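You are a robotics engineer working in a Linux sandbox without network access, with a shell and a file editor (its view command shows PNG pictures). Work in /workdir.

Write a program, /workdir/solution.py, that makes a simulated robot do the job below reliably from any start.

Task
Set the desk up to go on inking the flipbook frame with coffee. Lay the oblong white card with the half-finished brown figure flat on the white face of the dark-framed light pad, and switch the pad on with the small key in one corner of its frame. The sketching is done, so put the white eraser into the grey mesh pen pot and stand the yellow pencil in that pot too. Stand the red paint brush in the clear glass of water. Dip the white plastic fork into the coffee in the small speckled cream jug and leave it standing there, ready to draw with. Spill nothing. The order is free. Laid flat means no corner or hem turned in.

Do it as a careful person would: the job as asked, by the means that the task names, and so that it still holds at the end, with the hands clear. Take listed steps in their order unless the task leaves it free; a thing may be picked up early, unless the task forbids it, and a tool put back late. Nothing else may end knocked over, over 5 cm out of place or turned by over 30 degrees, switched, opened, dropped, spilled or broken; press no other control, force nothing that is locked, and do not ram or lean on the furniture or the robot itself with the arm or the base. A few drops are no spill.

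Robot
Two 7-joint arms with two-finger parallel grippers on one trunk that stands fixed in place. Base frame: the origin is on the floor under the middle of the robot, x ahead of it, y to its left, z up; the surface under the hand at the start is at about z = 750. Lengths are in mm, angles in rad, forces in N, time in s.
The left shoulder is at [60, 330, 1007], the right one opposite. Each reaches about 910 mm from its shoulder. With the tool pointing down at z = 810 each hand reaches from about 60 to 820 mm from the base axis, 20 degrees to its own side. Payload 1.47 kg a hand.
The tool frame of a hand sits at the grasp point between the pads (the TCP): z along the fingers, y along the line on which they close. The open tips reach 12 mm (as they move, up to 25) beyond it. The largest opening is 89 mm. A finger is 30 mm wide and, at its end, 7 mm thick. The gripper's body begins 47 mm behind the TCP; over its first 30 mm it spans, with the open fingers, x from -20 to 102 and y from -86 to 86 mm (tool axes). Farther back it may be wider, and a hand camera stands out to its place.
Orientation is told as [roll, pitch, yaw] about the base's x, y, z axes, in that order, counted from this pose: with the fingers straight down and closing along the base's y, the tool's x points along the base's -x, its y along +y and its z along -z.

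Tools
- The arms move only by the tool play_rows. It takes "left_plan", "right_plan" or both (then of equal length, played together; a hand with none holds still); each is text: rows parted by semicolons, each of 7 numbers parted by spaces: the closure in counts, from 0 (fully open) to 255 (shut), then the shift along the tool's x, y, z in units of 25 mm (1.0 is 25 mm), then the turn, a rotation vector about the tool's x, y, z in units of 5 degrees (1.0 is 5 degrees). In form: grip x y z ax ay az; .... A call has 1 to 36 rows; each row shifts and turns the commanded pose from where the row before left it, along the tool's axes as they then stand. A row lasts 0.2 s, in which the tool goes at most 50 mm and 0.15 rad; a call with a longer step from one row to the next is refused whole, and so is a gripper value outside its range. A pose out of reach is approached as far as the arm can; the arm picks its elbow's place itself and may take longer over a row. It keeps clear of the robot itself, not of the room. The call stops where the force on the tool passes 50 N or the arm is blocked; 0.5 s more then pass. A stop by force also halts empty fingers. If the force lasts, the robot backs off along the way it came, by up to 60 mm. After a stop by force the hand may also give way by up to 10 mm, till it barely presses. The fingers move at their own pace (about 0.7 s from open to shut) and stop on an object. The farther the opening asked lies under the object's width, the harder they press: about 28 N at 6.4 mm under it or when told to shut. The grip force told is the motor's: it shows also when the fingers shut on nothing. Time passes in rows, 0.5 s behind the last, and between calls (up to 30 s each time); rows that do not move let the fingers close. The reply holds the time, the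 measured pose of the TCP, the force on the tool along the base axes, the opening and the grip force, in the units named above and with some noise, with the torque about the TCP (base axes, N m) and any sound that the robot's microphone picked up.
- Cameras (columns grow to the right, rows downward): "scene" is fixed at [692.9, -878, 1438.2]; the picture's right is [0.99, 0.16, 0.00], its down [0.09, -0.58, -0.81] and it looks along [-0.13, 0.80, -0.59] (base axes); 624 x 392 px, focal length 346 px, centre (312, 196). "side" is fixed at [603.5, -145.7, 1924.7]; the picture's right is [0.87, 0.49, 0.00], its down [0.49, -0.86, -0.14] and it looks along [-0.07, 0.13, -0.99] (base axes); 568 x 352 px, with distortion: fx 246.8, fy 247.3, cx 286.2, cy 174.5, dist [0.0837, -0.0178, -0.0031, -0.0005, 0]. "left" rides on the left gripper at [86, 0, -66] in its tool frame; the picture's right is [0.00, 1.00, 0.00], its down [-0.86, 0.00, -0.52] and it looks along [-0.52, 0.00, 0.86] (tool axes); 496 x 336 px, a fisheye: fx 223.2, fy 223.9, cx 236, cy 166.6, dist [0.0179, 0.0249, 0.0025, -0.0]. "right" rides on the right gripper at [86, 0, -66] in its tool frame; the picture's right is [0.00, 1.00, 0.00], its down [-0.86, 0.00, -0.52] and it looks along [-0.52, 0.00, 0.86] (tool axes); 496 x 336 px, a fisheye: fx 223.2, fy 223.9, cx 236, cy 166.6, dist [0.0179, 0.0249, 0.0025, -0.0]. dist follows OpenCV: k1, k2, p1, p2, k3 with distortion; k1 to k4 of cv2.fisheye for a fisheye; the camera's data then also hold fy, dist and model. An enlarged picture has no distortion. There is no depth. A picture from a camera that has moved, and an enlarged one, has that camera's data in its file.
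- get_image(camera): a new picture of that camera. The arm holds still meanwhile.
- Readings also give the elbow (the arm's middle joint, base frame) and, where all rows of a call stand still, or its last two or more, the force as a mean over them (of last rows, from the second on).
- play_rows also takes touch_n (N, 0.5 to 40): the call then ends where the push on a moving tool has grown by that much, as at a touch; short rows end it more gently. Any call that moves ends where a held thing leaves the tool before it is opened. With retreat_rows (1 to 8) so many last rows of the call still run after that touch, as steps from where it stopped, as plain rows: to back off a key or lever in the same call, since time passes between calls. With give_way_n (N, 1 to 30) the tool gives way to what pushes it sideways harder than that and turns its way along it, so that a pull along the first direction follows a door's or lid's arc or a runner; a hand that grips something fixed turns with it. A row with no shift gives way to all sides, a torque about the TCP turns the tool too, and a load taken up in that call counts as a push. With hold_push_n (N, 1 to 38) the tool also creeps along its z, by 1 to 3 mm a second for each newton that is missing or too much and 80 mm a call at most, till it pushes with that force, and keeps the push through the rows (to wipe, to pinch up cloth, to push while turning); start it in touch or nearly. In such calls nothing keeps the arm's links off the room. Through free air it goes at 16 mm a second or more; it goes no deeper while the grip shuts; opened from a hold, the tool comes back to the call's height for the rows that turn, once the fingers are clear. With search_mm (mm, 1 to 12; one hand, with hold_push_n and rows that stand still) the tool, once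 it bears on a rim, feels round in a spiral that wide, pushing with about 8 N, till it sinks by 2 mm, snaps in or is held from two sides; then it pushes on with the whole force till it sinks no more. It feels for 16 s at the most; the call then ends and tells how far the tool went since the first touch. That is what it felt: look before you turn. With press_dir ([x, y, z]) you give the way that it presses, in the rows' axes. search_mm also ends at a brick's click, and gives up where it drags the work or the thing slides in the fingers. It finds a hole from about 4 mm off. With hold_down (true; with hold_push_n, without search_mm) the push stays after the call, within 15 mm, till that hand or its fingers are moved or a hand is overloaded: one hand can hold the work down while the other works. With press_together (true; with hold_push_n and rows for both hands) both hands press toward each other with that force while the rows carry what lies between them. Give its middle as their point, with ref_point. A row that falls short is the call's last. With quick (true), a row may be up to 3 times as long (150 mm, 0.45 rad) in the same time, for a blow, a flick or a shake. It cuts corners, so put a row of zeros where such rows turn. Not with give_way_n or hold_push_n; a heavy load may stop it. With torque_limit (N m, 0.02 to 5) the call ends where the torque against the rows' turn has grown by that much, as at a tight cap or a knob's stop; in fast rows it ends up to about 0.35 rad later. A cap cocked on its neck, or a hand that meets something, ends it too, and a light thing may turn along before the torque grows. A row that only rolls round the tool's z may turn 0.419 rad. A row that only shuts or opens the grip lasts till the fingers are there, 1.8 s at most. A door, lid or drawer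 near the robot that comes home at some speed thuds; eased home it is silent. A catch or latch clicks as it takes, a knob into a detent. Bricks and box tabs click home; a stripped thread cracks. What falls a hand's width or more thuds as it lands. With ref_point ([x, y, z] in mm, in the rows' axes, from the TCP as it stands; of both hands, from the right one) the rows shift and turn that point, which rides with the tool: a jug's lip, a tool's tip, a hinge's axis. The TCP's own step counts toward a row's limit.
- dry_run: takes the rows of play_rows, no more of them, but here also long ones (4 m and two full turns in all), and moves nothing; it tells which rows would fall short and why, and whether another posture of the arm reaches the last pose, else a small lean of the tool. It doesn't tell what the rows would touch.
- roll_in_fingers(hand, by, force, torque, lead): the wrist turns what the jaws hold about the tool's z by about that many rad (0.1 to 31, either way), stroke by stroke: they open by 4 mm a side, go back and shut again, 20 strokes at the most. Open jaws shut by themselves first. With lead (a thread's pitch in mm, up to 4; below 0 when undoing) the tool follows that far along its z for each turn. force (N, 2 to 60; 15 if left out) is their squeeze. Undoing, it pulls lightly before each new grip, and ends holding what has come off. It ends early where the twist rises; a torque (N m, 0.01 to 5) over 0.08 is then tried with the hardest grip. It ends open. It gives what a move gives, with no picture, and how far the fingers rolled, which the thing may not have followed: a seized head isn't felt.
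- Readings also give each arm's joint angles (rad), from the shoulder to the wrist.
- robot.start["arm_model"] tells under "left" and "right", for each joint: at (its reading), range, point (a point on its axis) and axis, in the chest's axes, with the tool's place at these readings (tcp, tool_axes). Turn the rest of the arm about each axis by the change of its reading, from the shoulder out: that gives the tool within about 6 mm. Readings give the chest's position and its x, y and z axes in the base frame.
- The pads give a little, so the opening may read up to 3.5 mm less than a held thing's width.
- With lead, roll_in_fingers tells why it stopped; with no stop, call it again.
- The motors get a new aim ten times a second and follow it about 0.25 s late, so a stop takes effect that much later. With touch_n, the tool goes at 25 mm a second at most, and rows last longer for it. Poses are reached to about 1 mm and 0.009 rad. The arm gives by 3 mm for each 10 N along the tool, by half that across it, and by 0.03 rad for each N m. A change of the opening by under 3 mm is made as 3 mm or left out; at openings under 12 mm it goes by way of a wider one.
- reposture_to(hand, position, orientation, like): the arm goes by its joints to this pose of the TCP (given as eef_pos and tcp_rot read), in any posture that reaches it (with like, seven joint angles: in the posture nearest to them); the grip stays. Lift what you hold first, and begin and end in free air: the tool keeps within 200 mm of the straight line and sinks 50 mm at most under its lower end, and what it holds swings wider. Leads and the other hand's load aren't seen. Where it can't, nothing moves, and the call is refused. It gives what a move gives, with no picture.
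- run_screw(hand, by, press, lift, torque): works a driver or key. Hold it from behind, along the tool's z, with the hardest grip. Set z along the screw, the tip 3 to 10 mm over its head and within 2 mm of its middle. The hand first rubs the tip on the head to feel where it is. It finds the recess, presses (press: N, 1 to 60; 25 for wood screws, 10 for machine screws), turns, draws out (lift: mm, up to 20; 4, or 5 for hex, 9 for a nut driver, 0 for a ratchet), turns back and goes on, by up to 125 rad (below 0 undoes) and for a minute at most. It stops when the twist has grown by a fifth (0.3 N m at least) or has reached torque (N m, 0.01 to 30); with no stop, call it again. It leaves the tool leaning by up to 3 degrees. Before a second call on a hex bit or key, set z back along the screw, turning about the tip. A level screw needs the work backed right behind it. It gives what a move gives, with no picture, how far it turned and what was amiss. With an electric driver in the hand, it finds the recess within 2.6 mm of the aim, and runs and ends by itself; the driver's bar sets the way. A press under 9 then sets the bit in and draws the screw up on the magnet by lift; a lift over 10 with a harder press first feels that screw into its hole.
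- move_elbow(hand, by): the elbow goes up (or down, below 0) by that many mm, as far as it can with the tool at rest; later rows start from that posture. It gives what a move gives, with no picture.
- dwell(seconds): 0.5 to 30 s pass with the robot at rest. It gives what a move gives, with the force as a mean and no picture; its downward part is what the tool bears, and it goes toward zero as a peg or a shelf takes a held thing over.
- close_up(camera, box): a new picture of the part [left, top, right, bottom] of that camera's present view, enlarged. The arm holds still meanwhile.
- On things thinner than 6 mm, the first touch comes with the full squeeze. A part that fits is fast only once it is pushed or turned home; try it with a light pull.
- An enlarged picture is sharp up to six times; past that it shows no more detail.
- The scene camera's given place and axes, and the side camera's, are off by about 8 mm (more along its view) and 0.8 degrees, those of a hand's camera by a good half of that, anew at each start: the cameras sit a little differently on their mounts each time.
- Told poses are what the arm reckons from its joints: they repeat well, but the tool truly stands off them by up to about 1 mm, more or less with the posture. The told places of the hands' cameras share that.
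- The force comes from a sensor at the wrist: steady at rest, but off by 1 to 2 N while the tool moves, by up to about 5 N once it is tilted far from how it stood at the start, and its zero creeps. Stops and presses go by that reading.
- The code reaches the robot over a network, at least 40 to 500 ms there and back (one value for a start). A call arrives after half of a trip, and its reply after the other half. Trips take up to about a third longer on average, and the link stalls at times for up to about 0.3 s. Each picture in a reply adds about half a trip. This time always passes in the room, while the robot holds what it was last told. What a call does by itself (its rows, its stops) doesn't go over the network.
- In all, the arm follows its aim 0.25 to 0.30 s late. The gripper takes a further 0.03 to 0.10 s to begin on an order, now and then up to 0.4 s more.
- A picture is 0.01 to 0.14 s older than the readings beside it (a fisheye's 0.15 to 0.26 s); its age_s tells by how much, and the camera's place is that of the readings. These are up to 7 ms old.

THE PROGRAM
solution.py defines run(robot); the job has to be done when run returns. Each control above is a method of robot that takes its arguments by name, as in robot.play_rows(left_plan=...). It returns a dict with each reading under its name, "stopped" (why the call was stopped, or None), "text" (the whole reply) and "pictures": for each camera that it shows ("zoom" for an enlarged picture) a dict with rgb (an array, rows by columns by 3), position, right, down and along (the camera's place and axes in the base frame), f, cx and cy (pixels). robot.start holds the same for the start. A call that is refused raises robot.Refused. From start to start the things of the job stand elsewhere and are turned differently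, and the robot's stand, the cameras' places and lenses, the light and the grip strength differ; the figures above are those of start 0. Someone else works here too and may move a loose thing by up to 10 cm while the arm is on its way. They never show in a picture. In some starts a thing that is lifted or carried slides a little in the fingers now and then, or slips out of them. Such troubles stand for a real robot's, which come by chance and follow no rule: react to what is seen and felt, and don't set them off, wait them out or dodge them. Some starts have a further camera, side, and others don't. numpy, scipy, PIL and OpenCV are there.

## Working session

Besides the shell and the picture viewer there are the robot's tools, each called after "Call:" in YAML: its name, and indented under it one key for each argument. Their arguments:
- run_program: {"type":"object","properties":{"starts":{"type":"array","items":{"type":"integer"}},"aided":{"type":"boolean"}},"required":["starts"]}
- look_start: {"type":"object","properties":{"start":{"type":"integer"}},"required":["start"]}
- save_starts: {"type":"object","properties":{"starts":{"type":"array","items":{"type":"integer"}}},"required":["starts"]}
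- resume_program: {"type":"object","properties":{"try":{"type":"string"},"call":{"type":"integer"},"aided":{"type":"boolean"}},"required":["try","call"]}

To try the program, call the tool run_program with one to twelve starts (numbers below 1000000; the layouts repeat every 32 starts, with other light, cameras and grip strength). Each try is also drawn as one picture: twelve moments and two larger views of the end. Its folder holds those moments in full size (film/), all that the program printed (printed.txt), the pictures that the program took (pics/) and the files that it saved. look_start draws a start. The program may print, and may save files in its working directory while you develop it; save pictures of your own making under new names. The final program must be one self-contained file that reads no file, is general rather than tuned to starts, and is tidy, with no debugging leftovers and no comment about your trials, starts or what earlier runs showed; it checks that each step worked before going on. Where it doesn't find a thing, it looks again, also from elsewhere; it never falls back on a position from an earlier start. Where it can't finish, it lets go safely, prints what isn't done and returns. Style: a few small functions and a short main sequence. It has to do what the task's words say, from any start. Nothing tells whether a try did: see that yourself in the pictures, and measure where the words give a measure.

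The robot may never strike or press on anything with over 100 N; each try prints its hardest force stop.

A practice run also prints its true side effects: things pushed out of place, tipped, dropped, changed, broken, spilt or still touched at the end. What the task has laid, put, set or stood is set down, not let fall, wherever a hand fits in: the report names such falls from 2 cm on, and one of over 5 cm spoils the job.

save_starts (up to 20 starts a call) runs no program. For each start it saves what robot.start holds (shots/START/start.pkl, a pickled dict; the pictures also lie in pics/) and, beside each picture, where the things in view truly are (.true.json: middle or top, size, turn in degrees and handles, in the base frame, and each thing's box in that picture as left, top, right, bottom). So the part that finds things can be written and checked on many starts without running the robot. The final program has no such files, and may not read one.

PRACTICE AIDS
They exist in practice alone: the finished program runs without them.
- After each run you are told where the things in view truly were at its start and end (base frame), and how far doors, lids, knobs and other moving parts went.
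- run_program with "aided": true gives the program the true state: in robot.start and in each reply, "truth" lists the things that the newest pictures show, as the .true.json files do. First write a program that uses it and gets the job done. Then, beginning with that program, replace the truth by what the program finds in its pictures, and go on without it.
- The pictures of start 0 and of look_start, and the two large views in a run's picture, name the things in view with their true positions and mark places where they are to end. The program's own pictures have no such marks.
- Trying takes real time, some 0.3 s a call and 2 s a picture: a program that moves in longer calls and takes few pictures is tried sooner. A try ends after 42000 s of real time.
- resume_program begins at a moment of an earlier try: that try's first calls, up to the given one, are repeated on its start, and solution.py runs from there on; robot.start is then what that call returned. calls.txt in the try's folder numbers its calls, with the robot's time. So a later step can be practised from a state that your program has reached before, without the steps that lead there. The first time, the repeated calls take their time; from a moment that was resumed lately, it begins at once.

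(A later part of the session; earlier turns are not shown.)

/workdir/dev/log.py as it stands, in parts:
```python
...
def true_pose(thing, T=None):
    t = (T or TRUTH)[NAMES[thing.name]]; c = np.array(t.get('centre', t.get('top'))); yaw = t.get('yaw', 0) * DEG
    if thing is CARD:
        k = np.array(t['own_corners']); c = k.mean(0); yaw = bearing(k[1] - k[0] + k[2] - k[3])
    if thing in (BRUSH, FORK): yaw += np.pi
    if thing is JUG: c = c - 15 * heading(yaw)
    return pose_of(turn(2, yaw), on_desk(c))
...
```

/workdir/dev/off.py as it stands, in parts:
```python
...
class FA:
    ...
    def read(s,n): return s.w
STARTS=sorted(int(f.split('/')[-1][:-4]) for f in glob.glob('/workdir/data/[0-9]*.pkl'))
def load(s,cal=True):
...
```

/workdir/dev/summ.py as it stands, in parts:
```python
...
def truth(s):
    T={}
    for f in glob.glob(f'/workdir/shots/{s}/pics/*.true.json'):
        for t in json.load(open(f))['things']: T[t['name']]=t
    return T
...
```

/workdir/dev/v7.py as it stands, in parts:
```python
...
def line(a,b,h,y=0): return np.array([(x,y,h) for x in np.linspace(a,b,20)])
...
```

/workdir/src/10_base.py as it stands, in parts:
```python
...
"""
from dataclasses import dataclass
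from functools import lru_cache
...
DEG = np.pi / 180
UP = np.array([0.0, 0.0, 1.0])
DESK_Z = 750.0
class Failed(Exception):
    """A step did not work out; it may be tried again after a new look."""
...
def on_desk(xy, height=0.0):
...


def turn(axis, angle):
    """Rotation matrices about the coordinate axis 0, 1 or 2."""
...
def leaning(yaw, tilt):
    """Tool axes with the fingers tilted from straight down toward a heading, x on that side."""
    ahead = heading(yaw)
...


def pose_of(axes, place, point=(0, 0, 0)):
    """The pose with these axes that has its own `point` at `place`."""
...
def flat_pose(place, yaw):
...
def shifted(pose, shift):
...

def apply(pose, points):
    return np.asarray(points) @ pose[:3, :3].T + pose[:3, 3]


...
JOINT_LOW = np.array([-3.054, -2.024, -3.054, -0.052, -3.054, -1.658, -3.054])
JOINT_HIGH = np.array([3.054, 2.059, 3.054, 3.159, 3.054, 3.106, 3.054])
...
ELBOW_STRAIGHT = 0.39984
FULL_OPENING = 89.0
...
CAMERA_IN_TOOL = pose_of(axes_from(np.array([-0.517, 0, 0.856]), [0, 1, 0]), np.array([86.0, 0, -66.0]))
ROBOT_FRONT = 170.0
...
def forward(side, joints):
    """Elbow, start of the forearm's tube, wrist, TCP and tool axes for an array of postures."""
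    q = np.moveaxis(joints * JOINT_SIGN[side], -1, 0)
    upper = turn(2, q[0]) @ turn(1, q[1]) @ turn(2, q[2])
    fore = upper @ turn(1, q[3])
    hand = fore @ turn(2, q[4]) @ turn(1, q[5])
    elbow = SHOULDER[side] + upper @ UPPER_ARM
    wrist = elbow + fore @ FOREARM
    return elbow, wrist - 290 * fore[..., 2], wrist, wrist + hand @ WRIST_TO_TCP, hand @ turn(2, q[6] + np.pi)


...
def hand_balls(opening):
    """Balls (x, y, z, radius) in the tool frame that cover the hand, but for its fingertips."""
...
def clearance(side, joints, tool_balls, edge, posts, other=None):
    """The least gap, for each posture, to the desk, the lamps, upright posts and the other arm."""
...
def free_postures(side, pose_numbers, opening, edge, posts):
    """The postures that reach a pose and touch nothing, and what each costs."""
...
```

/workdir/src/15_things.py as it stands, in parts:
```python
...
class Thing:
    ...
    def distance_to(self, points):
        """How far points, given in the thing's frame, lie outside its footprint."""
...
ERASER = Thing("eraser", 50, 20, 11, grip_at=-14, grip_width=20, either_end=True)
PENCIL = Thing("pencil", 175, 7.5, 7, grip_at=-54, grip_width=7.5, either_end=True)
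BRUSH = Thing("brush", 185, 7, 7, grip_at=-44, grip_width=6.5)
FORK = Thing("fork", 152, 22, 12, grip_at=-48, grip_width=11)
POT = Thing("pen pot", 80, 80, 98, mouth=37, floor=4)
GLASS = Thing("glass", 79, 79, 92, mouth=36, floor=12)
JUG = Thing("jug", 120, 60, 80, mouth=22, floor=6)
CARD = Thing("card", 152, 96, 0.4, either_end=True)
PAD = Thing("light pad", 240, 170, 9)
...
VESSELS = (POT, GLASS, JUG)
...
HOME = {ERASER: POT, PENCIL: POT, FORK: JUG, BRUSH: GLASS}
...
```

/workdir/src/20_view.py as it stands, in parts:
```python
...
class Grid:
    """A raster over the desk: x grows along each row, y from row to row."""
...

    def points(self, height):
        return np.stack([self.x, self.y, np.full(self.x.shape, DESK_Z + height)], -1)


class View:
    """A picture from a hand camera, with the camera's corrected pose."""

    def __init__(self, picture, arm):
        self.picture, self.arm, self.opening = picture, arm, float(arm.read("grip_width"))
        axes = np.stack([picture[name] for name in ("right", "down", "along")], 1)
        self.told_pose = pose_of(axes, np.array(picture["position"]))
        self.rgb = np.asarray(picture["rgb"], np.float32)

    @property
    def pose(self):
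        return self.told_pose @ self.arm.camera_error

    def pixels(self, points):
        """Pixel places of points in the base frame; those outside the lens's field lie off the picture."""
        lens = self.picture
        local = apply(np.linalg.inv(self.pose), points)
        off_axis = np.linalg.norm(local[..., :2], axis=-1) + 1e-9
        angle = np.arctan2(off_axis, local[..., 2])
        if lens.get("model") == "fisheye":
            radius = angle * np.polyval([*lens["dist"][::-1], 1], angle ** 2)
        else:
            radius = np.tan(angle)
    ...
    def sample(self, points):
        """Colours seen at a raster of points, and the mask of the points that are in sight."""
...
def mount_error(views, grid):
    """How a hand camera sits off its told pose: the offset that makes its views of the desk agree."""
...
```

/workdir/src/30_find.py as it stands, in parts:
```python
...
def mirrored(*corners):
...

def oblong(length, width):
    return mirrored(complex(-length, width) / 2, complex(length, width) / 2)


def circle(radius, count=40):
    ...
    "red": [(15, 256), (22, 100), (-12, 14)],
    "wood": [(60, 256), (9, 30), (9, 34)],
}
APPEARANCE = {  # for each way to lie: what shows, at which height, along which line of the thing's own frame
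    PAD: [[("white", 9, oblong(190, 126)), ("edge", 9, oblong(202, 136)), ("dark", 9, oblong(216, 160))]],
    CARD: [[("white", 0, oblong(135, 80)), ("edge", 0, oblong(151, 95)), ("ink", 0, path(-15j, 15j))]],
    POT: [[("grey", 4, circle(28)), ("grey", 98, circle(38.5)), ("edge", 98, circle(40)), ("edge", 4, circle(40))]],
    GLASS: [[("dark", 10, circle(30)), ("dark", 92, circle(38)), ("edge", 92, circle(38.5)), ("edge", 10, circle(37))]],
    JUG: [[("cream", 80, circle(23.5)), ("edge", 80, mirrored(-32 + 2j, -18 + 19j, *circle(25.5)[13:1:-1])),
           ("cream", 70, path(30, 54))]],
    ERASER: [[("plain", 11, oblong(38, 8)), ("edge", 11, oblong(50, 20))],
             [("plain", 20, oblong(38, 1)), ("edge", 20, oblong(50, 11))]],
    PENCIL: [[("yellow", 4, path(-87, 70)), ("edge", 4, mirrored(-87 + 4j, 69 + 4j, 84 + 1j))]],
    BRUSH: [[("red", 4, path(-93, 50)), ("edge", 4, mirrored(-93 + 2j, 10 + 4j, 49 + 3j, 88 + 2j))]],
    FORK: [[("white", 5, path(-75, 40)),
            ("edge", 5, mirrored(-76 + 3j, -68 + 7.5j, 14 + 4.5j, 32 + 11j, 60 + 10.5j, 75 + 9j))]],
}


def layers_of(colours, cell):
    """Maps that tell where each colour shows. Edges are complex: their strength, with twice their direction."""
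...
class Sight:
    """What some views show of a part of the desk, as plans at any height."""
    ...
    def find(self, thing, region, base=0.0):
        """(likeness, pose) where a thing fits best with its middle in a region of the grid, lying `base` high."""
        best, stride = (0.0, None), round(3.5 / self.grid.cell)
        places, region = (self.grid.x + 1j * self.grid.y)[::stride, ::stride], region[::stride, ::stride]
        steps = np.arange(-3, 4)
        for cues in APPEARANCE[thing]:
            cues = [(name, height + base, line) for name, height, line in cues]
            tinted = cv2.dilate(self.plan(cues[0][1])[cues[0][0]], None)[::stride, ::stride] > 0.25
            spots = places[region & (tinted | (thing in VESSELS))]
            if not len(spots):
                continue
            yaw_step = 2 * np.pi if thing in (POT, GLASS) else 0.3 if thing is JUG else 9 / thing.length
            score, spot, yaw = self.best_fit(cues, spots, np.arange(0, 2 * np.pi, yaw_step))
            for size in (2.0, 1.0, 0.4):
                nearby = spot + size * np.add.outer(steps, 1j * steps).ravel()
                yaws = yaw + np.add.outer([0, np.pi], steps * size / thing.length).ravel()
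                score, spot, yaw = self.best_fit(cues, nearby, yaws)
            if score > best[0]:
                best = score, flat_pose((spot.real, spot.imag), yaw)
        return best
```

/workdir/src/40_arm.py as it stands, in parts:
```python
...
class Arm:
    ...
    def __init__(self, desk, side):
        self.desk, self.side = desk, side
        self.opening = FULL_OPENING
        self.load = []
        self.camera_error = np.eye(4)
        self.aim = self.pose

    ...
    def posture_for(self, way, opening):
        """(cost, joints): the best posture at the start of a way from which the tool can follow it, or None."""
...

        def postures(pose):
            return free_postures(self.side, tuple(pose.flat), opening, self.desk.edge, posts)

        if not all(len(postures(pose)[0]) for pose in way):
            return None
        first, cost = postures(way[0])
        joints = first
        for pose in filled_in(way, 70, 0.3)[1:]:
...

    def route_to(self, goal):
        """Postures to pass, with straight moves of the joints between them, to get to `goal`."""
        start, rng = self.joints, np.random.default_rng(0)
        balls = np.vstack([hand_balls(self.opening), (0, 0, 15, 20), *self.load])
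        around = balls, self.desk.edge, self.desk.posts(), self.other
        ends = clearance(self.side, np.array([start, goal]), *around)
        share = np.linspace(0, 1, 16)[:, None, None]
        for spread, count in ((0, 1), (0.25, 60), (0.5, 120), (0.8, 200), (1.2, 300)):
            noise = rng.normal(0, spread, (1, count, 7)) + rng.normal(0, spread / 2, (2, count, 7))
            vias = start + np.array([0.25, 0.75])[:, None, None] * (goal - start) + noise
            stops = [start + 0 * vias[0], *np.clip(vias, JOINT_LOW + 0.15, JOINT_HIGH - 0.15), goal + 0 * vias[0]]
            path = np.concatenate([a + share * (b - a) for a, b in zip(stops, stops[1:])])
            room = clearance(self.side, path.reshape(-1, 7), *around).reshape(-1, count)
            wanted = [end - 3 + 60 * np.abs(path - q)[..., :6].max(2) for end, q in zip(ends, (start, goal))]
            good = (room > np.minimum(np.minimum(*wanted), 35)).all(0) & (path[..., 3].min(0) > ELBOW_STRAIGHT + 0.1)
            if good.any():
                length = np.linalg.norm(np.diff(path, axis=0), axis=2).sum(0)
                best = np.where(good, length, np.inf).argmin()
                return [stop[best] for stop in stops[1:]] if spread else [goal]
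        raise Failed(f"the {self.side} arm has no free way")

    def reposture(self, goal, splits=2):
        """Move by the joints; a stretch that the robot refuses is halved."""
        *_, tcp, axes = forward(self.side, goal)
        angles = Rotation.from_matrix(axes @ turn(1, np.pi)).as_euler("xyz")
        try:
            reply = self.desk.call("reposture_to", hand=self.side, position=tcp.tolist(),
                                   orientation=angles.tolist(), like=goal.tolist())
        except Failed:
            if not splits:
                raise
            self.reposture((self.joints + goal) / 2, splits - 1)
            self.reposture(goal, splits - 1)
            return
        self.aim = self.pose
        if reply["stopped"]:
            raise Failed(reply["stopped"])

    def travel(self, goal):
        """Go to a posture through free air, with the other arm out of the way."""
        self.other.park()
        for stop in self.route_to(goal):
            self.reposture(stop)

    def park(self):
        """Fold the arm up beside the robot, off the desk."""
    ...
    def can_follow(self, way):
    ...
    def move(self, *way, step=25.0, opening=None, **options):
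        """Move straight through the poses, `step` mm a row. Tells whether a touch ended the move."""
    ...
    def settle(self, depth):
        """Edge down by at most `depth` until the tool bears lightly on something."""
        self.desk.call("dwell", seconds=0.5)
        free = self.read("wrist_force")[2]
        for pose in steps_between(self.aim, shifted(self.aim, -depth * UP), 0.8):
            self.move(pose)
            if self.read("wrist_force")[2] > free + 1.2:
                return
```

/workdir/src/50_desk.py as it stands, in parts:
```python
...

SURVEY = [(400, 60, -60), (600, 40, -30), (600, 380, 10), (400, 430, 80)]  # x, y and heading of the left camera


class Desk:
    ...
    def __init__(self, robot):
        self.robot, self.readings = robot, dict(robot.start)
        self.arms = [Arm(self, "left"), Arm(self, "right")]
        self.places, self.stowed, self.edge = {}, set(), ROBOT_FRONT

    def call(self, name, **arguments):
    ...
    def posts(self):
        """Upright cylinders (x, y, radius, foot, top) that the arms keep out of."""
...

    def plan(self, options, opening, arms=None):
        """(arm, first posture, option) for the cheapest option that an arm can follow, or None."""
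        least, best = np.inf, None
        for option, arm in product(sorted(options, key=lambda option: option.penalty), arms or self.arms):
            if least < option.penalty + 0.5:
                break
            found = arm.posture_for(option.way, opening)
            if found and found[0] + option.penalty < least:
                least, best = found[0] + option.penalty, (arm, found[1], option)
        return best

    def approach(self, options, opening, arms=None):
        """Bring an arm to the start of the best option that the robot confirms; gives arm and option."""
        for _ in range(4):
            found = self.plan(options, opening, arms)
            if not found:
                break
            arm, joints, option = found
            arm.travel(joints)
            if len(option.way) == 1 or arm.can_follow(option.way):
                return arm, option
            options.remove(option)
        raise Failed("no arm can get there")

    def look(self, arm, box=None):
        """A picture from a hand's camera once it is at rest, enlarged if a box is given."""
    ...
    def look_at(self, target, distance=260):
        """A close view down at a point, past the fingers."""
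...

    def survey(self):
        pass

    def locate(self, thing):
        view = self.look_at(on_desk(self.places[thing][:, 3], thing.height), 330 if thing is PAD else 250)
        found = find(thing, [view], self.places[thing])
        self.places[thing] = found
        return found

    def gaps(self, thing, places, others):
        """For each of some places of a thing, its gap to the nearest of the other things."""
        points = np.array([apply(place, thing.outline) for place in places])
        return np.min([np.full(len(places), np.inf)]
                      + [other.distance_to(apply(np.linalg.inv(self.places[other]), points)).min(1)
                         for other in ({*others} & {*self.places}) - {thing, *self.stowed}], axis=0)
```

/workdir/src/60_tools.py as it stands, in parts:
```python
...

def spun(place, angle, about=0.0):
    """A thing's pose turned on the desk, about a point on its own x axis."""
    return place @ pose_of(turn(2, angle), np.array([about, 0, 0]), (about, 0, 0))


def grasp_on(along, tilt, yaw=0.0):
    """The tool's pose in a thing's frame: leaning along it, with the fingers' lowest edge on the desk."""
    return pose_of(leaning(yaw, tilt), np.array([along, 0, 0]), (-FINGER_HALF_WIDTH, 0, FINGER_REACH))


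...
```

```bash
cd /workdir; for r in 013_start7 013_start15; do echo == $r; grep -E "inhand|STOPPED|heard|FAILED|MOVED| at |PLAN|SHIFT" runs/$r/notes.txt | cut -c1-170 | sed 's/\[[-0-9. ]\{25,\}\]//'; done; grep -hE "STOPPED|heard" runs/011_start*/notes.txt runs/011_start*/printed.txt | cut -c1-150; ls runs/013_start7; tail -5 runs/013_start7/calls.txt
```

```text
== 013_start7
[19s #1] play_rows heard: click
[40s #4] PLAN eraser left 50.0 2.0 
[57s #6] inhand eraser True w 18.5 [1.4 0.1 0.3] tilt 50 want 49.9 [883.0, 928.0]
[63s #7] inhand eraser True w 18.5 [0.6 0.7 0.6] tilt 50 want 50.0 [883.0, 928.0]
[69s #7] play_rows STOPPED stopped in row 25 (left hand): the held thing left the tool; the commanded pose is now the measured one
[69s #7] FAILED eraser stopped in row 25 (left hand): the held thing left the tool; the commanded pose is now the measured one
[69s #7] at [463.9 321.5 842.8] [-0.  0. -1.] 
[82s #9] MOVED eraser [ 561. -152.] [470. 331.] 6.0
[82s #9] FAILED eraser the eraser lies out of reach
[102s #11] PLAN fork right 28.0 156.0 
[103s #12] MOVED fork [ 550. -349.] [ 606. -361.] 0.0
[103s #12] FAILED fork the fork is no longer where it lay
[112s #14] MOVED fork [ 550. -349.] [ 606. -361.] 0.0
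[114s #14] PLAN fork right 28.0 -114.0 
[129s #15] play_rows heard: thud, thud
[129s #15] play_rows STOPPED stopped in row 21 (right hand): the held thing left the tool; the commanded pose is now the measured one
[129s #15] FAILED fork stopped in row 21 (right hand): the held thing left the tool; the commanded pose is now the measured one
[129s #15] at [ 609.  -306.4  979.3] [ 0.4  0.7 -0.6] 
[141s #17] MOVED fork [ 606. -361.] [ 641. -356.] 96.0
[145s #17] PLAN fork right 28.0 60.0 
[160s #19] inhand fork True w 12.4 [ 2.   2.2 -0.8] tilt 105 want 80.3 [852.0, 1002.0]
[164s #20] inhand fork True w 12.4 [ 3.7  2.5 -1.5] tilt 105 want 80.4 [851.0, 1001.0]
[177s #21] inhand fork True w 12.4 [ 3.5  2.6 -1.5] tilt 117 want 68.6 [757.0, 898.0]
[204s #24] PLAN brush right 55.0 76.0 
[222s #26] inhand brush True w 4.8 [ 3.8  2.5 -1.3] tilt 75 want 76.1 [863.0, 1043.0]
[226s #27] inhand brush True w 4.8 [ 2.6  2.2 -0.5] tilt 75 want 76.4 [864.0, 1045.0]
[240s #28] inhand brush True w 4.8 [ 3.5  1.4 -0.6] tilt 56 want 57.4 [762.0, 919.0]
[270s #31] PLAN pencil left 55.0 9.0 
[288s #33] inhand pencil True w 8.0 [1.4 0.9 0.9] tilt 78 want 78.2 [873.0, 1046.0]
[293s #34] inhand pencil True w 8.0 [0.8 0.4 0.6] tilt 79 want 78.2 [875.0, 1048.0]
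[305s #35] inhand pencil True w 7.1 [ 0.7 -0.3  1.8] tilt 76 want 73.4 [765.0, 935.0]
[359s #39] at pinch False [ 0.3 -1.   0.1] [-0.9 -0.7  0.7]
== 013_start15
[21s #1] play_rows heard: click
[44s #4] PLAN eraser left 60.0 -6.0 
[63s #6] inhand eraser True w 18.3 [ 1.9  0.7 -1.1] tilt 60 want 60.2 [877.0, 926.0]
[68s #7] inhand eraser True w 18.3 [ 1.6 -0.6 -1. ] tilt 60 want 60.2 [876.0, 926.0]
[115s #10] PLAN fork right 55.0 41.0 
[135s #12] inhand fork True w 12.7 [ 0.8 -0.3 -0. ] tilt 81 want 80.7 [853.0, 1005.0]
[138s #12] play_rows heard: thud, thud
[138s #12] play_rows STOPPED stopped in row 7 (right hand): the held thing left the tool; the commanded pose is now the measured one
[138s #12] FAILED fork stopped in row 7 (right hand): the held thing left the tool; the commanded pose is now the measured one
[138s #12] at [ 531.9 -258.1  991.6] [-0.   0.4 -0.9] 
[156s #14] MOVED fork [ 352. -132.] [ 624. -250.] 4.0
[169s #14] PLAN fork right 28.0 37.0 
[190s #16] inhand fork True w 12.7 [ 0.7 -0.5 -1. ] tilt 82 want 80.7 [852.0, 1005.0]
[194s #17] inhand fork True w 12.7 [ 0.6 -0.8 -1.5] tilt 82 want 80.7 [852.0, 1005.0]
[194s #17] MOVED jug [ 593.2 -337.4] [ 596.2 -342.2] -5.0
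[208s #18] inhand fork True w 12.7 [ 0.5 -0.3 -1. ] tilt 69 want 68.4 [755.0, 902.0]
[237s #21] SHIFT brush right 3.2 [ 670. -260.] -39.3
[252s #22] FAILED brush the brush is not in the fingers
[252s #22] at [ 788.7 -271.7  781.2] [ 0.6 -0.5 -0.6] 
[272s #24] MOVED brush [ 805. -332.] [ 811. -331.] 2.0
[279s #24] SHIFT brush right 3.2 [ 670. -260.] -39.3
[294s #25] FAILED brush the brush is not in the fingers
[294s #25] at [ 793.3 -270.2  781.3] [ 0.6 -0.5 -0.6] 
[317s #27] MOVED brush [ 811. -331.] [ 815. -330.] 2.0
[325s #27] SHIFT brush right 3.2 [ 670. -260.] -39.3
[341s #28] FAILED brush the brush is not in the fingers
[341s #28] at [ 794.8 -271.3  781.2] [ 0.6 -0.5 -0.6] 
[365s #30] MOVED brush [ 815. -330.] [ 823. -328.] 5.0
[372s #30] SHIFT brush right 3.2 [ 670. -260.] -39.3
[388s #31] FAILED brush the brush is not in the fingers
[388s #31] at [ 797.8 -271.3  781.5] [ 0.6 -0.4 -0.6] 
[414s #33] PLAN pencil left 55.0 46.0 
[435s #35] inhand pencil True w 8.0 [ 2.3  0.6 -1.4] tilt 78 want 77.7 [871.0, 1043.0]
[438s #35] play_rows heard: thud, thud
[438s #35] play_rows STOPPED stopped in row 7 (left hand): the held thing left the tool; the commanded pose is now the measured one
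[438s #35] FAILED pencil stopped in row 7 (left hand): the held thing left the tool; the commanded pose is now the measured one
[438s #35] at [ 479.9  156.7 1029. ] [ 0.  -0.4 -0.9] 
[452s #37] MOVED pencil [541. -23.] [462. -15.] 30.0
[456s #37] PLAN pencil left 42.0 16.0 
[475s #39] inhand pencil True w 8.0 [ 2.1  0.7 -0.2] tilt 84 want 77.9 [870.0, 1044.0]
[481s #40] inhand pencil True w 8.0 [ 1.2  0.4 -0.9] tilt 84 want 77.9 [870.0, 1043.0]
[494s #41] inhand pencil True w 8.0 [ 1.   0.7 -0.4] tilt 76 want 60.8 [765.0, 922.0]
[533s #44] MOVED card [298.  -20.5] [301.5 -21.5] 4.1
[545s #45] at pinch False [ 0.6  1.4 -0.4] [ 0.3  0.  -0.2]
[18s #3] play_rows STOPPED stopped in row 3 (left hand): the arm was blocked (forearm on something outside); the commanded pose is now the measured on
[36s #6] play_rows STOPPED stopped in row 3 (left hand): the arm was blocked (forearm on something outside); the commanded pose is now the measured on
[53s #9] play_rows STOPPED stopped in row 3 (left hand): the arm was blocked (forearm on something outside); the commanded pose is now the measured on
[81s #12] play_rows STOPPED stopped in row 8 (right hand): the force on the tool changed by as much as was asked; the commanded pose now lies on the r
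[107s #15] play_rows STOPPED stopped in row 18 (right hand): the force on the tool changed by as much as was asked; the commanded pose now lies on the
[109s #15] play_rows STOPPED stopped in row 9 (right hand): the force on the tool changed by as much as was asked; the commanded pose now lies on the 
[147s #20] play_rows STOPPED stopped in row 9 (left hand): the force on the tool changed by as much as was asked; the commanded pose now lies on the r
[172s #23] play_rows STOPPED stopped in row 21 (left hand): the force on the tool changed by as much as was asked; the commanded pose now lies on the 
[210s #28] play_rows STOPPED stopped in row 8 (right hand): the force on the tool changed by as much as was asked; the commanded pose now lies on the 
[233s #31] play_rows STOPPED stopped in row 21 (right hand): the force on the tool changed by as much as was asked; the commanded pose now lies on the
[25s #3] play_rows STOPPED stopped in row 9 (left hand): the force on the tool changed by as much as was asked; the commanded pose now lies on the row
[51s #6] play_rows STOPPED stopped in row 21 (left hand): the force on the tool changed by as much as was asked; the commanded pose now lies on the ro
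[94s #11] play_rows STOPPED stopped in row 9 (left hand): the force on the tool changed by as much as was asked; the commanded pose now lies on the ro
[106s #12] reposture_to heard: thud, thud
[106s #12] reposture_to STOPPED stopped (left hand): the held thing left the tool; the commanded pose is now the measured one
[147s #15] play_rows STOPPED stopped in row 8 (left hand): the force on the tool changed by as much as was asked; the commanded pose now lies on the r
[157s #16] reposture_to heard: thud
[157s #16] reposture_to STOPPED stopped (left hand): the held thing left the tool; the commanded pose is now the measured one
[159s #16] play_rows heard: thud
[221s #23] play_rows STOPPED stopped in row 5 (right hand): the force on the tool changed by as much as was asked; the commanded pose now lies on the 
[246s #26] play_rows STOPPED stopped in row 16 (right hand): the force on the tool changed by as much as was asked; the commanded pose now lies on the
[280s #31] play_rows STOPPED stopped in row 5 (right hand): the force on the tool changed by as much as was asked; the commanded pose now lies on the 
[281s #31] play_rows STOPPED stopped in row 4 (right hand): the force on the tool changed by as much as was asked; the commanded pose now lies on the 
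[312s #34] play_rows STOPPED stopped in row 16 (right hand): the force on the tool changed by as much as was asked; the commanded pose now lies on the
calls.txt
data.pkl
film
film.png
notes.txt
pics
printed.txt
solution.py
242 394.1 s play_rows
243 395.9 s reposture_to
244 397.2 s dwell
245 397.4 s close_up
246 399.7 s reposture_togrep: runs/011_start*/notes.txt: No such file or directory
```

```bash
cd /workdir; cat > dev/t_lit.py <<'E'
exec(open('/workdir/dev/off.py').read())
def m(v,p):
    def ring(l): 
        c,s=v.sample(apply(p,np.stack([l.real,l.imag,l.real*0+9],-1))[None]); return c[s].mean(1)
    f=ring(oblong(192,126)); fr=np.concatenate([ring(oblong(218,140+k)) for k in (14,18,22)]); d=ring(oblong(290,220))
    return f'{np.percentile(f,30):.0f}/{np.percentile(fr,30):.0f}={np.percentile(f,30)/np.percentile(fr,30):.1f} d{np.percentile(f,30)/np.percentile(d,30):.1f}'
for s in STARTS:
    D,A=load(s);print(s,m([d['view'] for d in D if d['tag']=='light pad face'][0],true_pose(PAD,D[-1]['truth'])),end=' | ')
print()
for r in sorted(glob.glob('/workdir/runs/013*')):
    D,A=load(r.split('/')[-1]);p=true_pose(PAD,D[-1]['truth']);print(r[-8:],[m(D[i]['view'],p) for i in (0,1)+((-2,-1) if r[-2:] not in('13','14') else ())])
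E
python dev/t_lit.py 2>&1 | tail -12
```

```text
2 219/58=3.8 d6.5 | 3 224/58=3.8 d6.8 | 4 194/47=4.1 d6.8 | 5 202/51=4.0 d6.9 | 6 210/54=3.9 d6.9 | 7 212/56=3.8 d6.5 | 8 204/50=4.1 d7.0 | 9 186/46=4.0 d7.5 | 11 201/51=3.9 d6.6 | 12 222/56=3.9 d6.6 | 13 230/59=3.9 d6.6 | 14 183/45=4.1 d7.3 | 
_start13 ['228/59=3.9 d6.7', '244/38=6.4 d10.9']
_start14 ['176/42=4.2 d7.3', '208/29=7.1 d13.0']
_start15 ['157/54=2.9 d4.9', '106/32=3.3 d6.0', '178/36=5.0 d8.0', '173/35=4.9 d8.0']
3_start2 ['213/56=3.8 d6.6', '240/38=6.3 d11.5', '236/38=6.2 d9.8', '223/35=6.3 d10.3']
3_start6 ['216/55=4.0 d6.6', '220/33=6.7 d11.6', '254/59=4.3 d7.6', '242/38=6.4 d9.6']
3_start7 ['210/56=3.7 d6.6', '224/36=6.2 d10.8', '235/39=6.1 d9.8', '237/39=6.1 d9.8']
```

```bash
cd /workdir; mkdir -p old; cp -r src old/src_013; python - <<'E'
def edit(p,*pairs):
    s=open(p).read()
    for a,b in pairs:
        assert s.count(a)==1,(p,a,s.count(a)); s=s.replace(a,b)
    open(p,'w').write(s)
open('/workdir/dev/ed.py','w').write('''def edit(p,*pairs):
    p='/workdir/'+p; s=open(p).read()
    for a,b in pairs:
        assert s.count(a)==1,(p,a,s.count(a)); s=s.replace(a,b)
    open(p,'w').write(s)
def between(p,a,b,new):
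    p='/workdir/'+p; s=open(p).read(); i=s.index(a); j=s.index(b,i) if b else len(s); open(p,'w').write(s[:i]+new+s[j:])
''')
exec(open('/workdir/dev/ed.py').read())
edit('src/10_base.py',('from dataclasses import','from contextlib import suppress\nfrom dataclasses import'))
edit('src/30_find.py',
('''def oblong(length, width):''','''def both_sides(height, *corners):
    """Cues for an outline whose left and right side must each show."""
    return [("edge", height, path(*side, count=36)) for side in (corners, np.conj(corners))]


def oblong(length, width):'''),
('''    ERASER: [[("plain", 11, oblong(38, 8)), ("edge", 11, oblong(50, 20))],
             [("plain", 20, oblong(38, 1)), ("edge", 20, oblong(50, 11))]],''',
'''    ERASER: [[("plain", 11, oblong(38, 8)), *both_sides(11, -25, -25 + 10j, 25 + 10j, 25)],
             [("plain", 20, path(-19, 19)), *both_sides(20, -25 + 6j, 25 + 6j),
              ("edge", 20, path(-25 - 4j, -25 + 4j)), ("edge", 20, path(25 - 4j, 25 + 4j))]],'''),
('''    FORK: [[("white", 5, path(-75, 40)),
            ("edge", 5, mirrored(-76 + 3j, -68 + 7.5j, 14 + 4.5j, 32 + 11j, 60 + 10.5j, 75 + 9j))]],
}
''','''    FORK: [[("white", 5, path(-75, 40)), *both_sides(5, -76, -70 + 7.5j, 14 + 4.5j, 32 + 11j, 60 + 10.5j, 75 + 9j)]],
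}
LEAST_LIKENESS = {PAD: 0.35, CARD: 0.3, POT: 0.15, GLASS: 0.08, JUG: 0.3,
                  ERASER: 0.35, PENCIL: 0.3, BRUSH: 0.25, FORK: 0.25}
'''),
('''                best = score, flat_pose((spot.real, spot.imag), yaw)
        return best
''','''                best = score, flat_pose((spot.real, spot.imag), yaw)
        return best

    def front_edge(self):
        """The x at which the floor gives way to the dark top of the desk."""
        darkness = self.plan(0)["dark"].mean(0)
        return float(self.grid.x[0, ndimage.gaussian_filter1d(darkness, 2, order=1).argmax()])


def brightness(view, place, line, height):
    """Grey values along a line in a thing's frame."""
    points = apply(place, np.stack([line.real, line.imag, np.full(line.shape, height)], -1))
    return view.sample(points[None])[0][0].mean(1)


def glow(view, pad):
    """How much brighter the pad's face is than its frame."""
    face, frame = (brightness(view, pad, line, PAD.height) for line in (oblong(190, 126), oblong(218, 159)))
    return np.percentile(face, 40) / np.percentile(frame, 30)


def shows_eraser_inside(view, pot):
    floor = brightness(view, pot, np.outer(np.sqrt(np.linspace(0, 1, 30)), circle(POT.mouth - 3)).ravel(), 15)
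    return np.mean(floor > 1.4 * np.percentile(floor, 40)) > 0.05


def shows_stick_inside(view, thing, centre):
    """Whether the stick's colour runs up from the vessel's floor and on past its rim, in any direction."""
    vessel, colour = HOME[thing], APPEARANCE[thing][0][0][0]
    lines = []
    for rim, foot in product(circle(1, 120), (0, *circle(0.4, 6), *circle(0.85, 16)[3:14])):
        low, high = (on_desk(centre[:2] + (spot.real, spot.imag), height) for spot, height in
                     ((rim * foot * vessel.mouth, vessel.floor), (rim * (vessel.mouth - 3), vessel.height)))
        rise = high - low
        lines.append(low + np.outer(np.linspace(0.35, 0.95, 30) * thing.length / np.linalg.norm(rise), rise))
    where = view.pixels(np.array(lines)).astype(np.float32)
    return cv2.remap(layers_of(view.rgb, 0.8)[colour], where, None, cv2.INTER_LINEAR).mean(1).max() > 0.8
'''),
('''    "wood": [(60, 256), (9, 30), (9, 34)],\n''',''))

edit('src/40_arm.py',
('        self.load = []\n',''),
('''        def postures(pose):
            return free_postures(self.side, tuple(pose.flat), opening, self.desk.edge, posts)

        if not all(len(postures(pose)[0]) for pose in way):
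            return None
        first, cost = postures(way[0])
''','''        def postures(pose, width=opening):
            return free_postures(self.side, tuple(pose.flat), width, self.desk.edge, posts)

        if not all(len(postures(pose)[0]) for pose in way):
            return None
        first, cost = postures(way[0], FULL_OPENING)
'''))
between('src/40_arm.py','    def route_to','    def reposture','''    def rising(self, joints):
        """The change of a posture that lifts the whole hand by 1 mm."""
        wrist, tcp = forward(self.side, joints + 1e-3 * np.eye(8, 7))[2:4]
        places = np.hstack([wrist, tcp])
        return np.linalg.pinv((places[:7] - places[7]).T / 1e-3, rcond=0.03) @ np.tile(UP, 2)

    def route_to(self, goal):
        """Postures to pass, with straight moves of the joints between them, to get to `goal`."""
        start, rng = self.joints, np.random.default_rng(0)
        around = np.vstack([hand_balls(self.opening), (0, 0, 15, 20)]), self.desk.edge, self.desk.posts(), self.other
        ends = clearance(self.side, np.array([start, goal]), *around)
        share = np.linspace(0, 1, 16)[:, None, None]
        for spread, count in ((0, 1), (0.15, 60), (0.3, 120), (0.6, 200), (1.2, 400)):
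            bend, stops = rng.normal(0, spread, (count, 7)), [np.tile(start, (count, 1)), np.tile(goal, (count, 1))]
            for near, far in ((goal, start), (start, goal)):
                ahead, lift, loose = rng.random((3, count, 1)) * bool(spread)
                via = near + 0.4 * ahead ** 2 * (far - near) + 200 * lift * self.rising(near)
                via += loose * (bend + rng.normal(0, spread / 2, (count, 7)))
                stops.insert(1, np.clip(via, JOINT_LOW + 0.1, JOINT_HIGH - 0.1))
            path = np.concatenate([a + share * (b - a) for a, b in zip(stops, stops[1:])])
            room = clearance(self.side, path.reshape(-1, 7), *around).reshape(-1, count)
            wanted = [end - 3 + 50 * np.abs(path - q)[..., :6].max(2) for end, q in zip(ends, (start, goal))]
            good = (room > np.minimum(np.minimum(*wanted), 32)).all(0) & (path[..., 3].min(0) > ELBOW_STRAIGHT + 0.1)
            if good.any():
                length = np.linalg.norm(np.diff(path, axis=0), axis=2).sum(0)
                best = np.where(good, length, np.inf).argmin()
                return [stop[best] for stop in stops[1:]] if spread else [goal]
        raise Failed(f"the {self.side} arm has no free way")

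'''.replace('path','postures').replace('np.linspace(0, 1, 16)','np.linspace(0, 1, 24)'))
edit('src/40_arm.py',('''        """Go to a posture through free air, with the other arm out of the way."""
        self.other.park()
        for stop in self.route_to(goal):
            self.reposture(stop)
''','''        """Go to a posture through free air, with the other arm out of the way, and open the hand there."""
        self.other.park()
        for stop in self.route_to(goal):
            self.reposture(stop)
        if self.opening < FULL_OPENING:
            self.move(opening=FULL_OPENING)
'''),
('''            if self.read("wrist_force")[2] > free + 1.2:
                return
''','''            if self.read("wrist_force")[2] > free + 1.2:
                return

    def let_go(self):
        """Set down what the hand still holds, and lift it clear of the desk."""
        if self.holds_something:
            self.move(shifted(self.aim, (DESK_Z + 15 - self.aim[2, 3]) * UP), step=4, touch_n=3)
            self.move(opening=self.read("grip_width") + 8)
        if self.aim[2, 3] < DESK_Z + 140:
            self.move(shifted(self.aim, (DESK_Z + 150 - self.aim[2, 3]) * UP), step=5, touch_n=8)
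'''),
('''    @property
    def other(self):''','''    @property
    def holds_something(self):
        return self.opening == 0 and self.read("grip_width") > 0.5

    @property
    def other(self):'''))

edit('src/50_desk.py',
('''# x, y and heading of the left camera
''','''# x, y and heading of the left camera
WORKSPACE = (120, -850), (1100, 640)
'''),
('''        self.places, self.stowed, self.edge = {}, set(), ROBOT_FRONT
''','''        self.places, self.edge = {}, ROBOT_FRONT
        self.lifted, self.stowed = set(), set()
        self.unlit_glow = np.inf
'''),
('''            arm.travel(joints)
            if len(option.way) == 1 or arm.can_follow(option.way):
                return arm, option
''','''            with suppress(Failed):
                arm.travel(joints)
                if len(option.way) == 1 or arm.can_follow(option.way):
                    return arm, option
'''),
('def plan(self, options, opening, arms=None):','def plan(self, options, opening):'),('arms or self.arms','self.arms'),
('def approach(self, options, opening, arms=None):','def approach(self, options, opening):'),('self.plan(options, opening, arms)','self.plan(options, opening)'))
between('src/50_desk.py','    def survey','    def gaps','''    def survey(self):
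        """Views of the whole desk from above, which also tell how each hand camera sits on its mount."""
        views = []
        for arm, sign in zip(self.arms, (1, -1)):
            first, taken = self.look(arm), []
            for x, y, yaw in SURVEY:
                axes = leaning(sign * yaw * DEG, 5 * DEG) @ turn(2, np.pi / 2)
                tool = pose_of(axes, np.array([x, sign * y, DESK_Z + 400])) @ np.linalg.inv(CAMERA_IN_TOOL)
                posture = arm.posture_for([tool], FULL_OPENING)
                if posture:
                    arm.travel(posture[1])
                    taken.append(self.look(arm))
            if not self.places:
                arm.camera_error = mount_error([first, *taken], Grid(*WORKSPACE, 1.5))
            views += taken
        return Sight(views, Grid(*WORKSPACE, 2.0))

    def support(self, point):
        """How high above the desk a thing lies at a point."""
        on_pad = PAD in self.places and PAD.distance_to(apply(np.linalg.inv(self.places[PAD]), point[:3])) < 0
        return PAD.height * on_pad

    def room_for(self, thing, grid):
        """Mask of where a thing's middle can be: on the desk, and not inside a vessel."""
        room = (grid.x > self.edge - 5) & (grid.x < self.edge + 720)
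        for vessel in ({*VESSELS} & {*self.places}) - {thing}:
            room &= grid.distance(self.places[vessel]) > (50 if thing in VESSELS else 20)
        return room

    def guess(self, thing, sight, ruled_out=()):
        """Note the place in a survey that looks most like a thing."""
        room = self.room_for(thing, sight.grid)
        for place in ruled_out:
            room &= sight.grid.distance(place) > 50
        place = sight.find(thing, room)[1]
        if place is not None:
            self.places[thing] = place

    def spot(self, thing, view, reach=130):
        """Whether a view shows a thing near its last place; if so, that place is brought up to date."""
        last = self.places[thing]
        grid = Grid.around(last[:, 3], reach + 0.6 * thing.length, 1.0)
        room = self.room_for(thing, grid) & (grid.distance(last) < reach)
        likeness, place = Sight([view], grid).find(thing, room, 0 if thing is PAD else self.support(last[:, 3]))
        if likeness < LEAST_LIKENESS[thing]:
            return False
        self.places[thing] = spun(place, np.pi * (thing.either_end and place[:, 0] @ last[:, 0] < 0))
        return True

    def locate(self, thing):
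        """A close view of a thing. If it is not where it was, the whole desk is searched for it."""
        ruled_out = []
        for attempt in range(5):
            if thing in self.places:
                last = self.places[thing]
                distance = 330 if thing is PAD else 200 + max(thing.height, 50)
                view = self.look_at(on_desk(last[:, 3], thing.height), distance + 20 * attempt)
                if self.spot(thing, view):
                    if np.linalg.norm((self.places[thing] - last)[:, 3]) < 30:
                        return view
                    continue
                ruled_out.append(last)
            if len(ruled_out) > 2:
                break
            self.guess(thing, self.survey(), ruled_out[1:])
        raise Failed(f"the {thing.name} was not found")

''')
edit('src/20_view.py',('''    def points(self, height):''','''    def distance(self, pose):
        return np.hypot(self.x - pose[0, 3], self.y - pose[1, 3])

    def points(self, height):'''))
s=open('src/60_tools.py').read()
sp=s[s.index('def spun'):s.index('def grasp_on')]
edit('src/60_tools.py',(sp,''))
edit('src/10_base.py',('def apply(pose','''def spun(pose, angle):
    return pose_of(pose[:3, :3] @ turn(2, angle), pose[:3, 3])


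def apply(pose'''))
E
python - <<'E'
import sys; sys.path.insert(0,'/workdir/dev')
from summ import truth
import numpy as np
for s in range(20):
    T=truth(s);o=[]
    for n in ('eraser','pencil','stained plastic fork','paint brush','pen pot','rinsing glass','small coffee jug'):
        c=np.array(T[n]['centre'][:2]);d=c-[60,330*np.sign(c[1])];a=(T[n]['yaw']-np.degrees(np.arctan2(d[1],d[0]))+90)%180-90
        if np.hypot(*d)>660: o.append(f'{n} {c} d{np.hypot(*d):.0f} a{a:.0f}')
    print(s,T['half-inked card']['centre'][:2],o)
E
```

```text
0 [660.0, -20.0] ['small coffee jug [ 790. -223.] d738 a68']
1 [660.0, -20.0] ['paint brush [ 751. -455.] d702 a-72']
2 [660.0, -70.0] ['stained plastic fork [ 848. -272.] d790 a-5']
3 [660.0, -20.0] ['small coffee jug [ 886. -351.] d826 a62']
4 [710.0, -20.0] ['small coffee jug [811.  16.] d814 a-78']
5 [660.0, -71.0] ['pencil [742. -77.] d727 a-34', 'paint brush [ 752. -443.] d701 a-24']
6 [660.0, -20.0] ['pencil [788.  21.] d791 a6', 'paint brush [ 748. -466.] d701 a-46', 'small coffee jug [ 899. -337.] d839 a70']
7 [660.0, -20.0] ['paint brush [ 830. -317.] d770 a13', 'small coffee jug [ 792. -107.] d765 a-25']
8 [660.0, -70.0] ['paint brush [ 757. -471.] d711 a-4', 'small coffee jug [ 804. -184.] d758 a81']
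9 [710.0, -20.0] ['paint brush [ 792. -321.] d732 a-15', 'small coffee jug [ 794. -212.] d743 a72']
10 [660.0, -70.0] ['small coffee jug [808. -47.] d800 a4']
11 [710.0, -72.0] ['paint brush [ 796. -412.] d741 a29', 'rinsing glass [ 726. -278.] d668 a-6', 'small coffee jug [ 841. -149.] d802 a24']
12 [560.0, -20.0] ['pencil [710. -39.] d712 a-22']
13 [610.0, -20.0] ['stained plastic fork [735. -24.] d741 a43']
14 [510.0, 30.0] ['paint brush [ 780. -333.] d720 a54']
15 [610.0, -20.0] ['paint brush [ 805. -332.] d745 a-79']
16 [710.0, -20.0] ['small coffee jug [ 809. -114.] d780 a49']
17 [660.0, -20.0] ['small coffee jug [779. -79.] d762 a-57']
18 [660.0, -70.0] ['paint brush [ 806. -403.] d750 a-38', 'small coffee jug [776. -76.] d760 a-14']
19 [610.0, -70.0] ['small coffee jug [ 734. -166.] d694 a-85']
```

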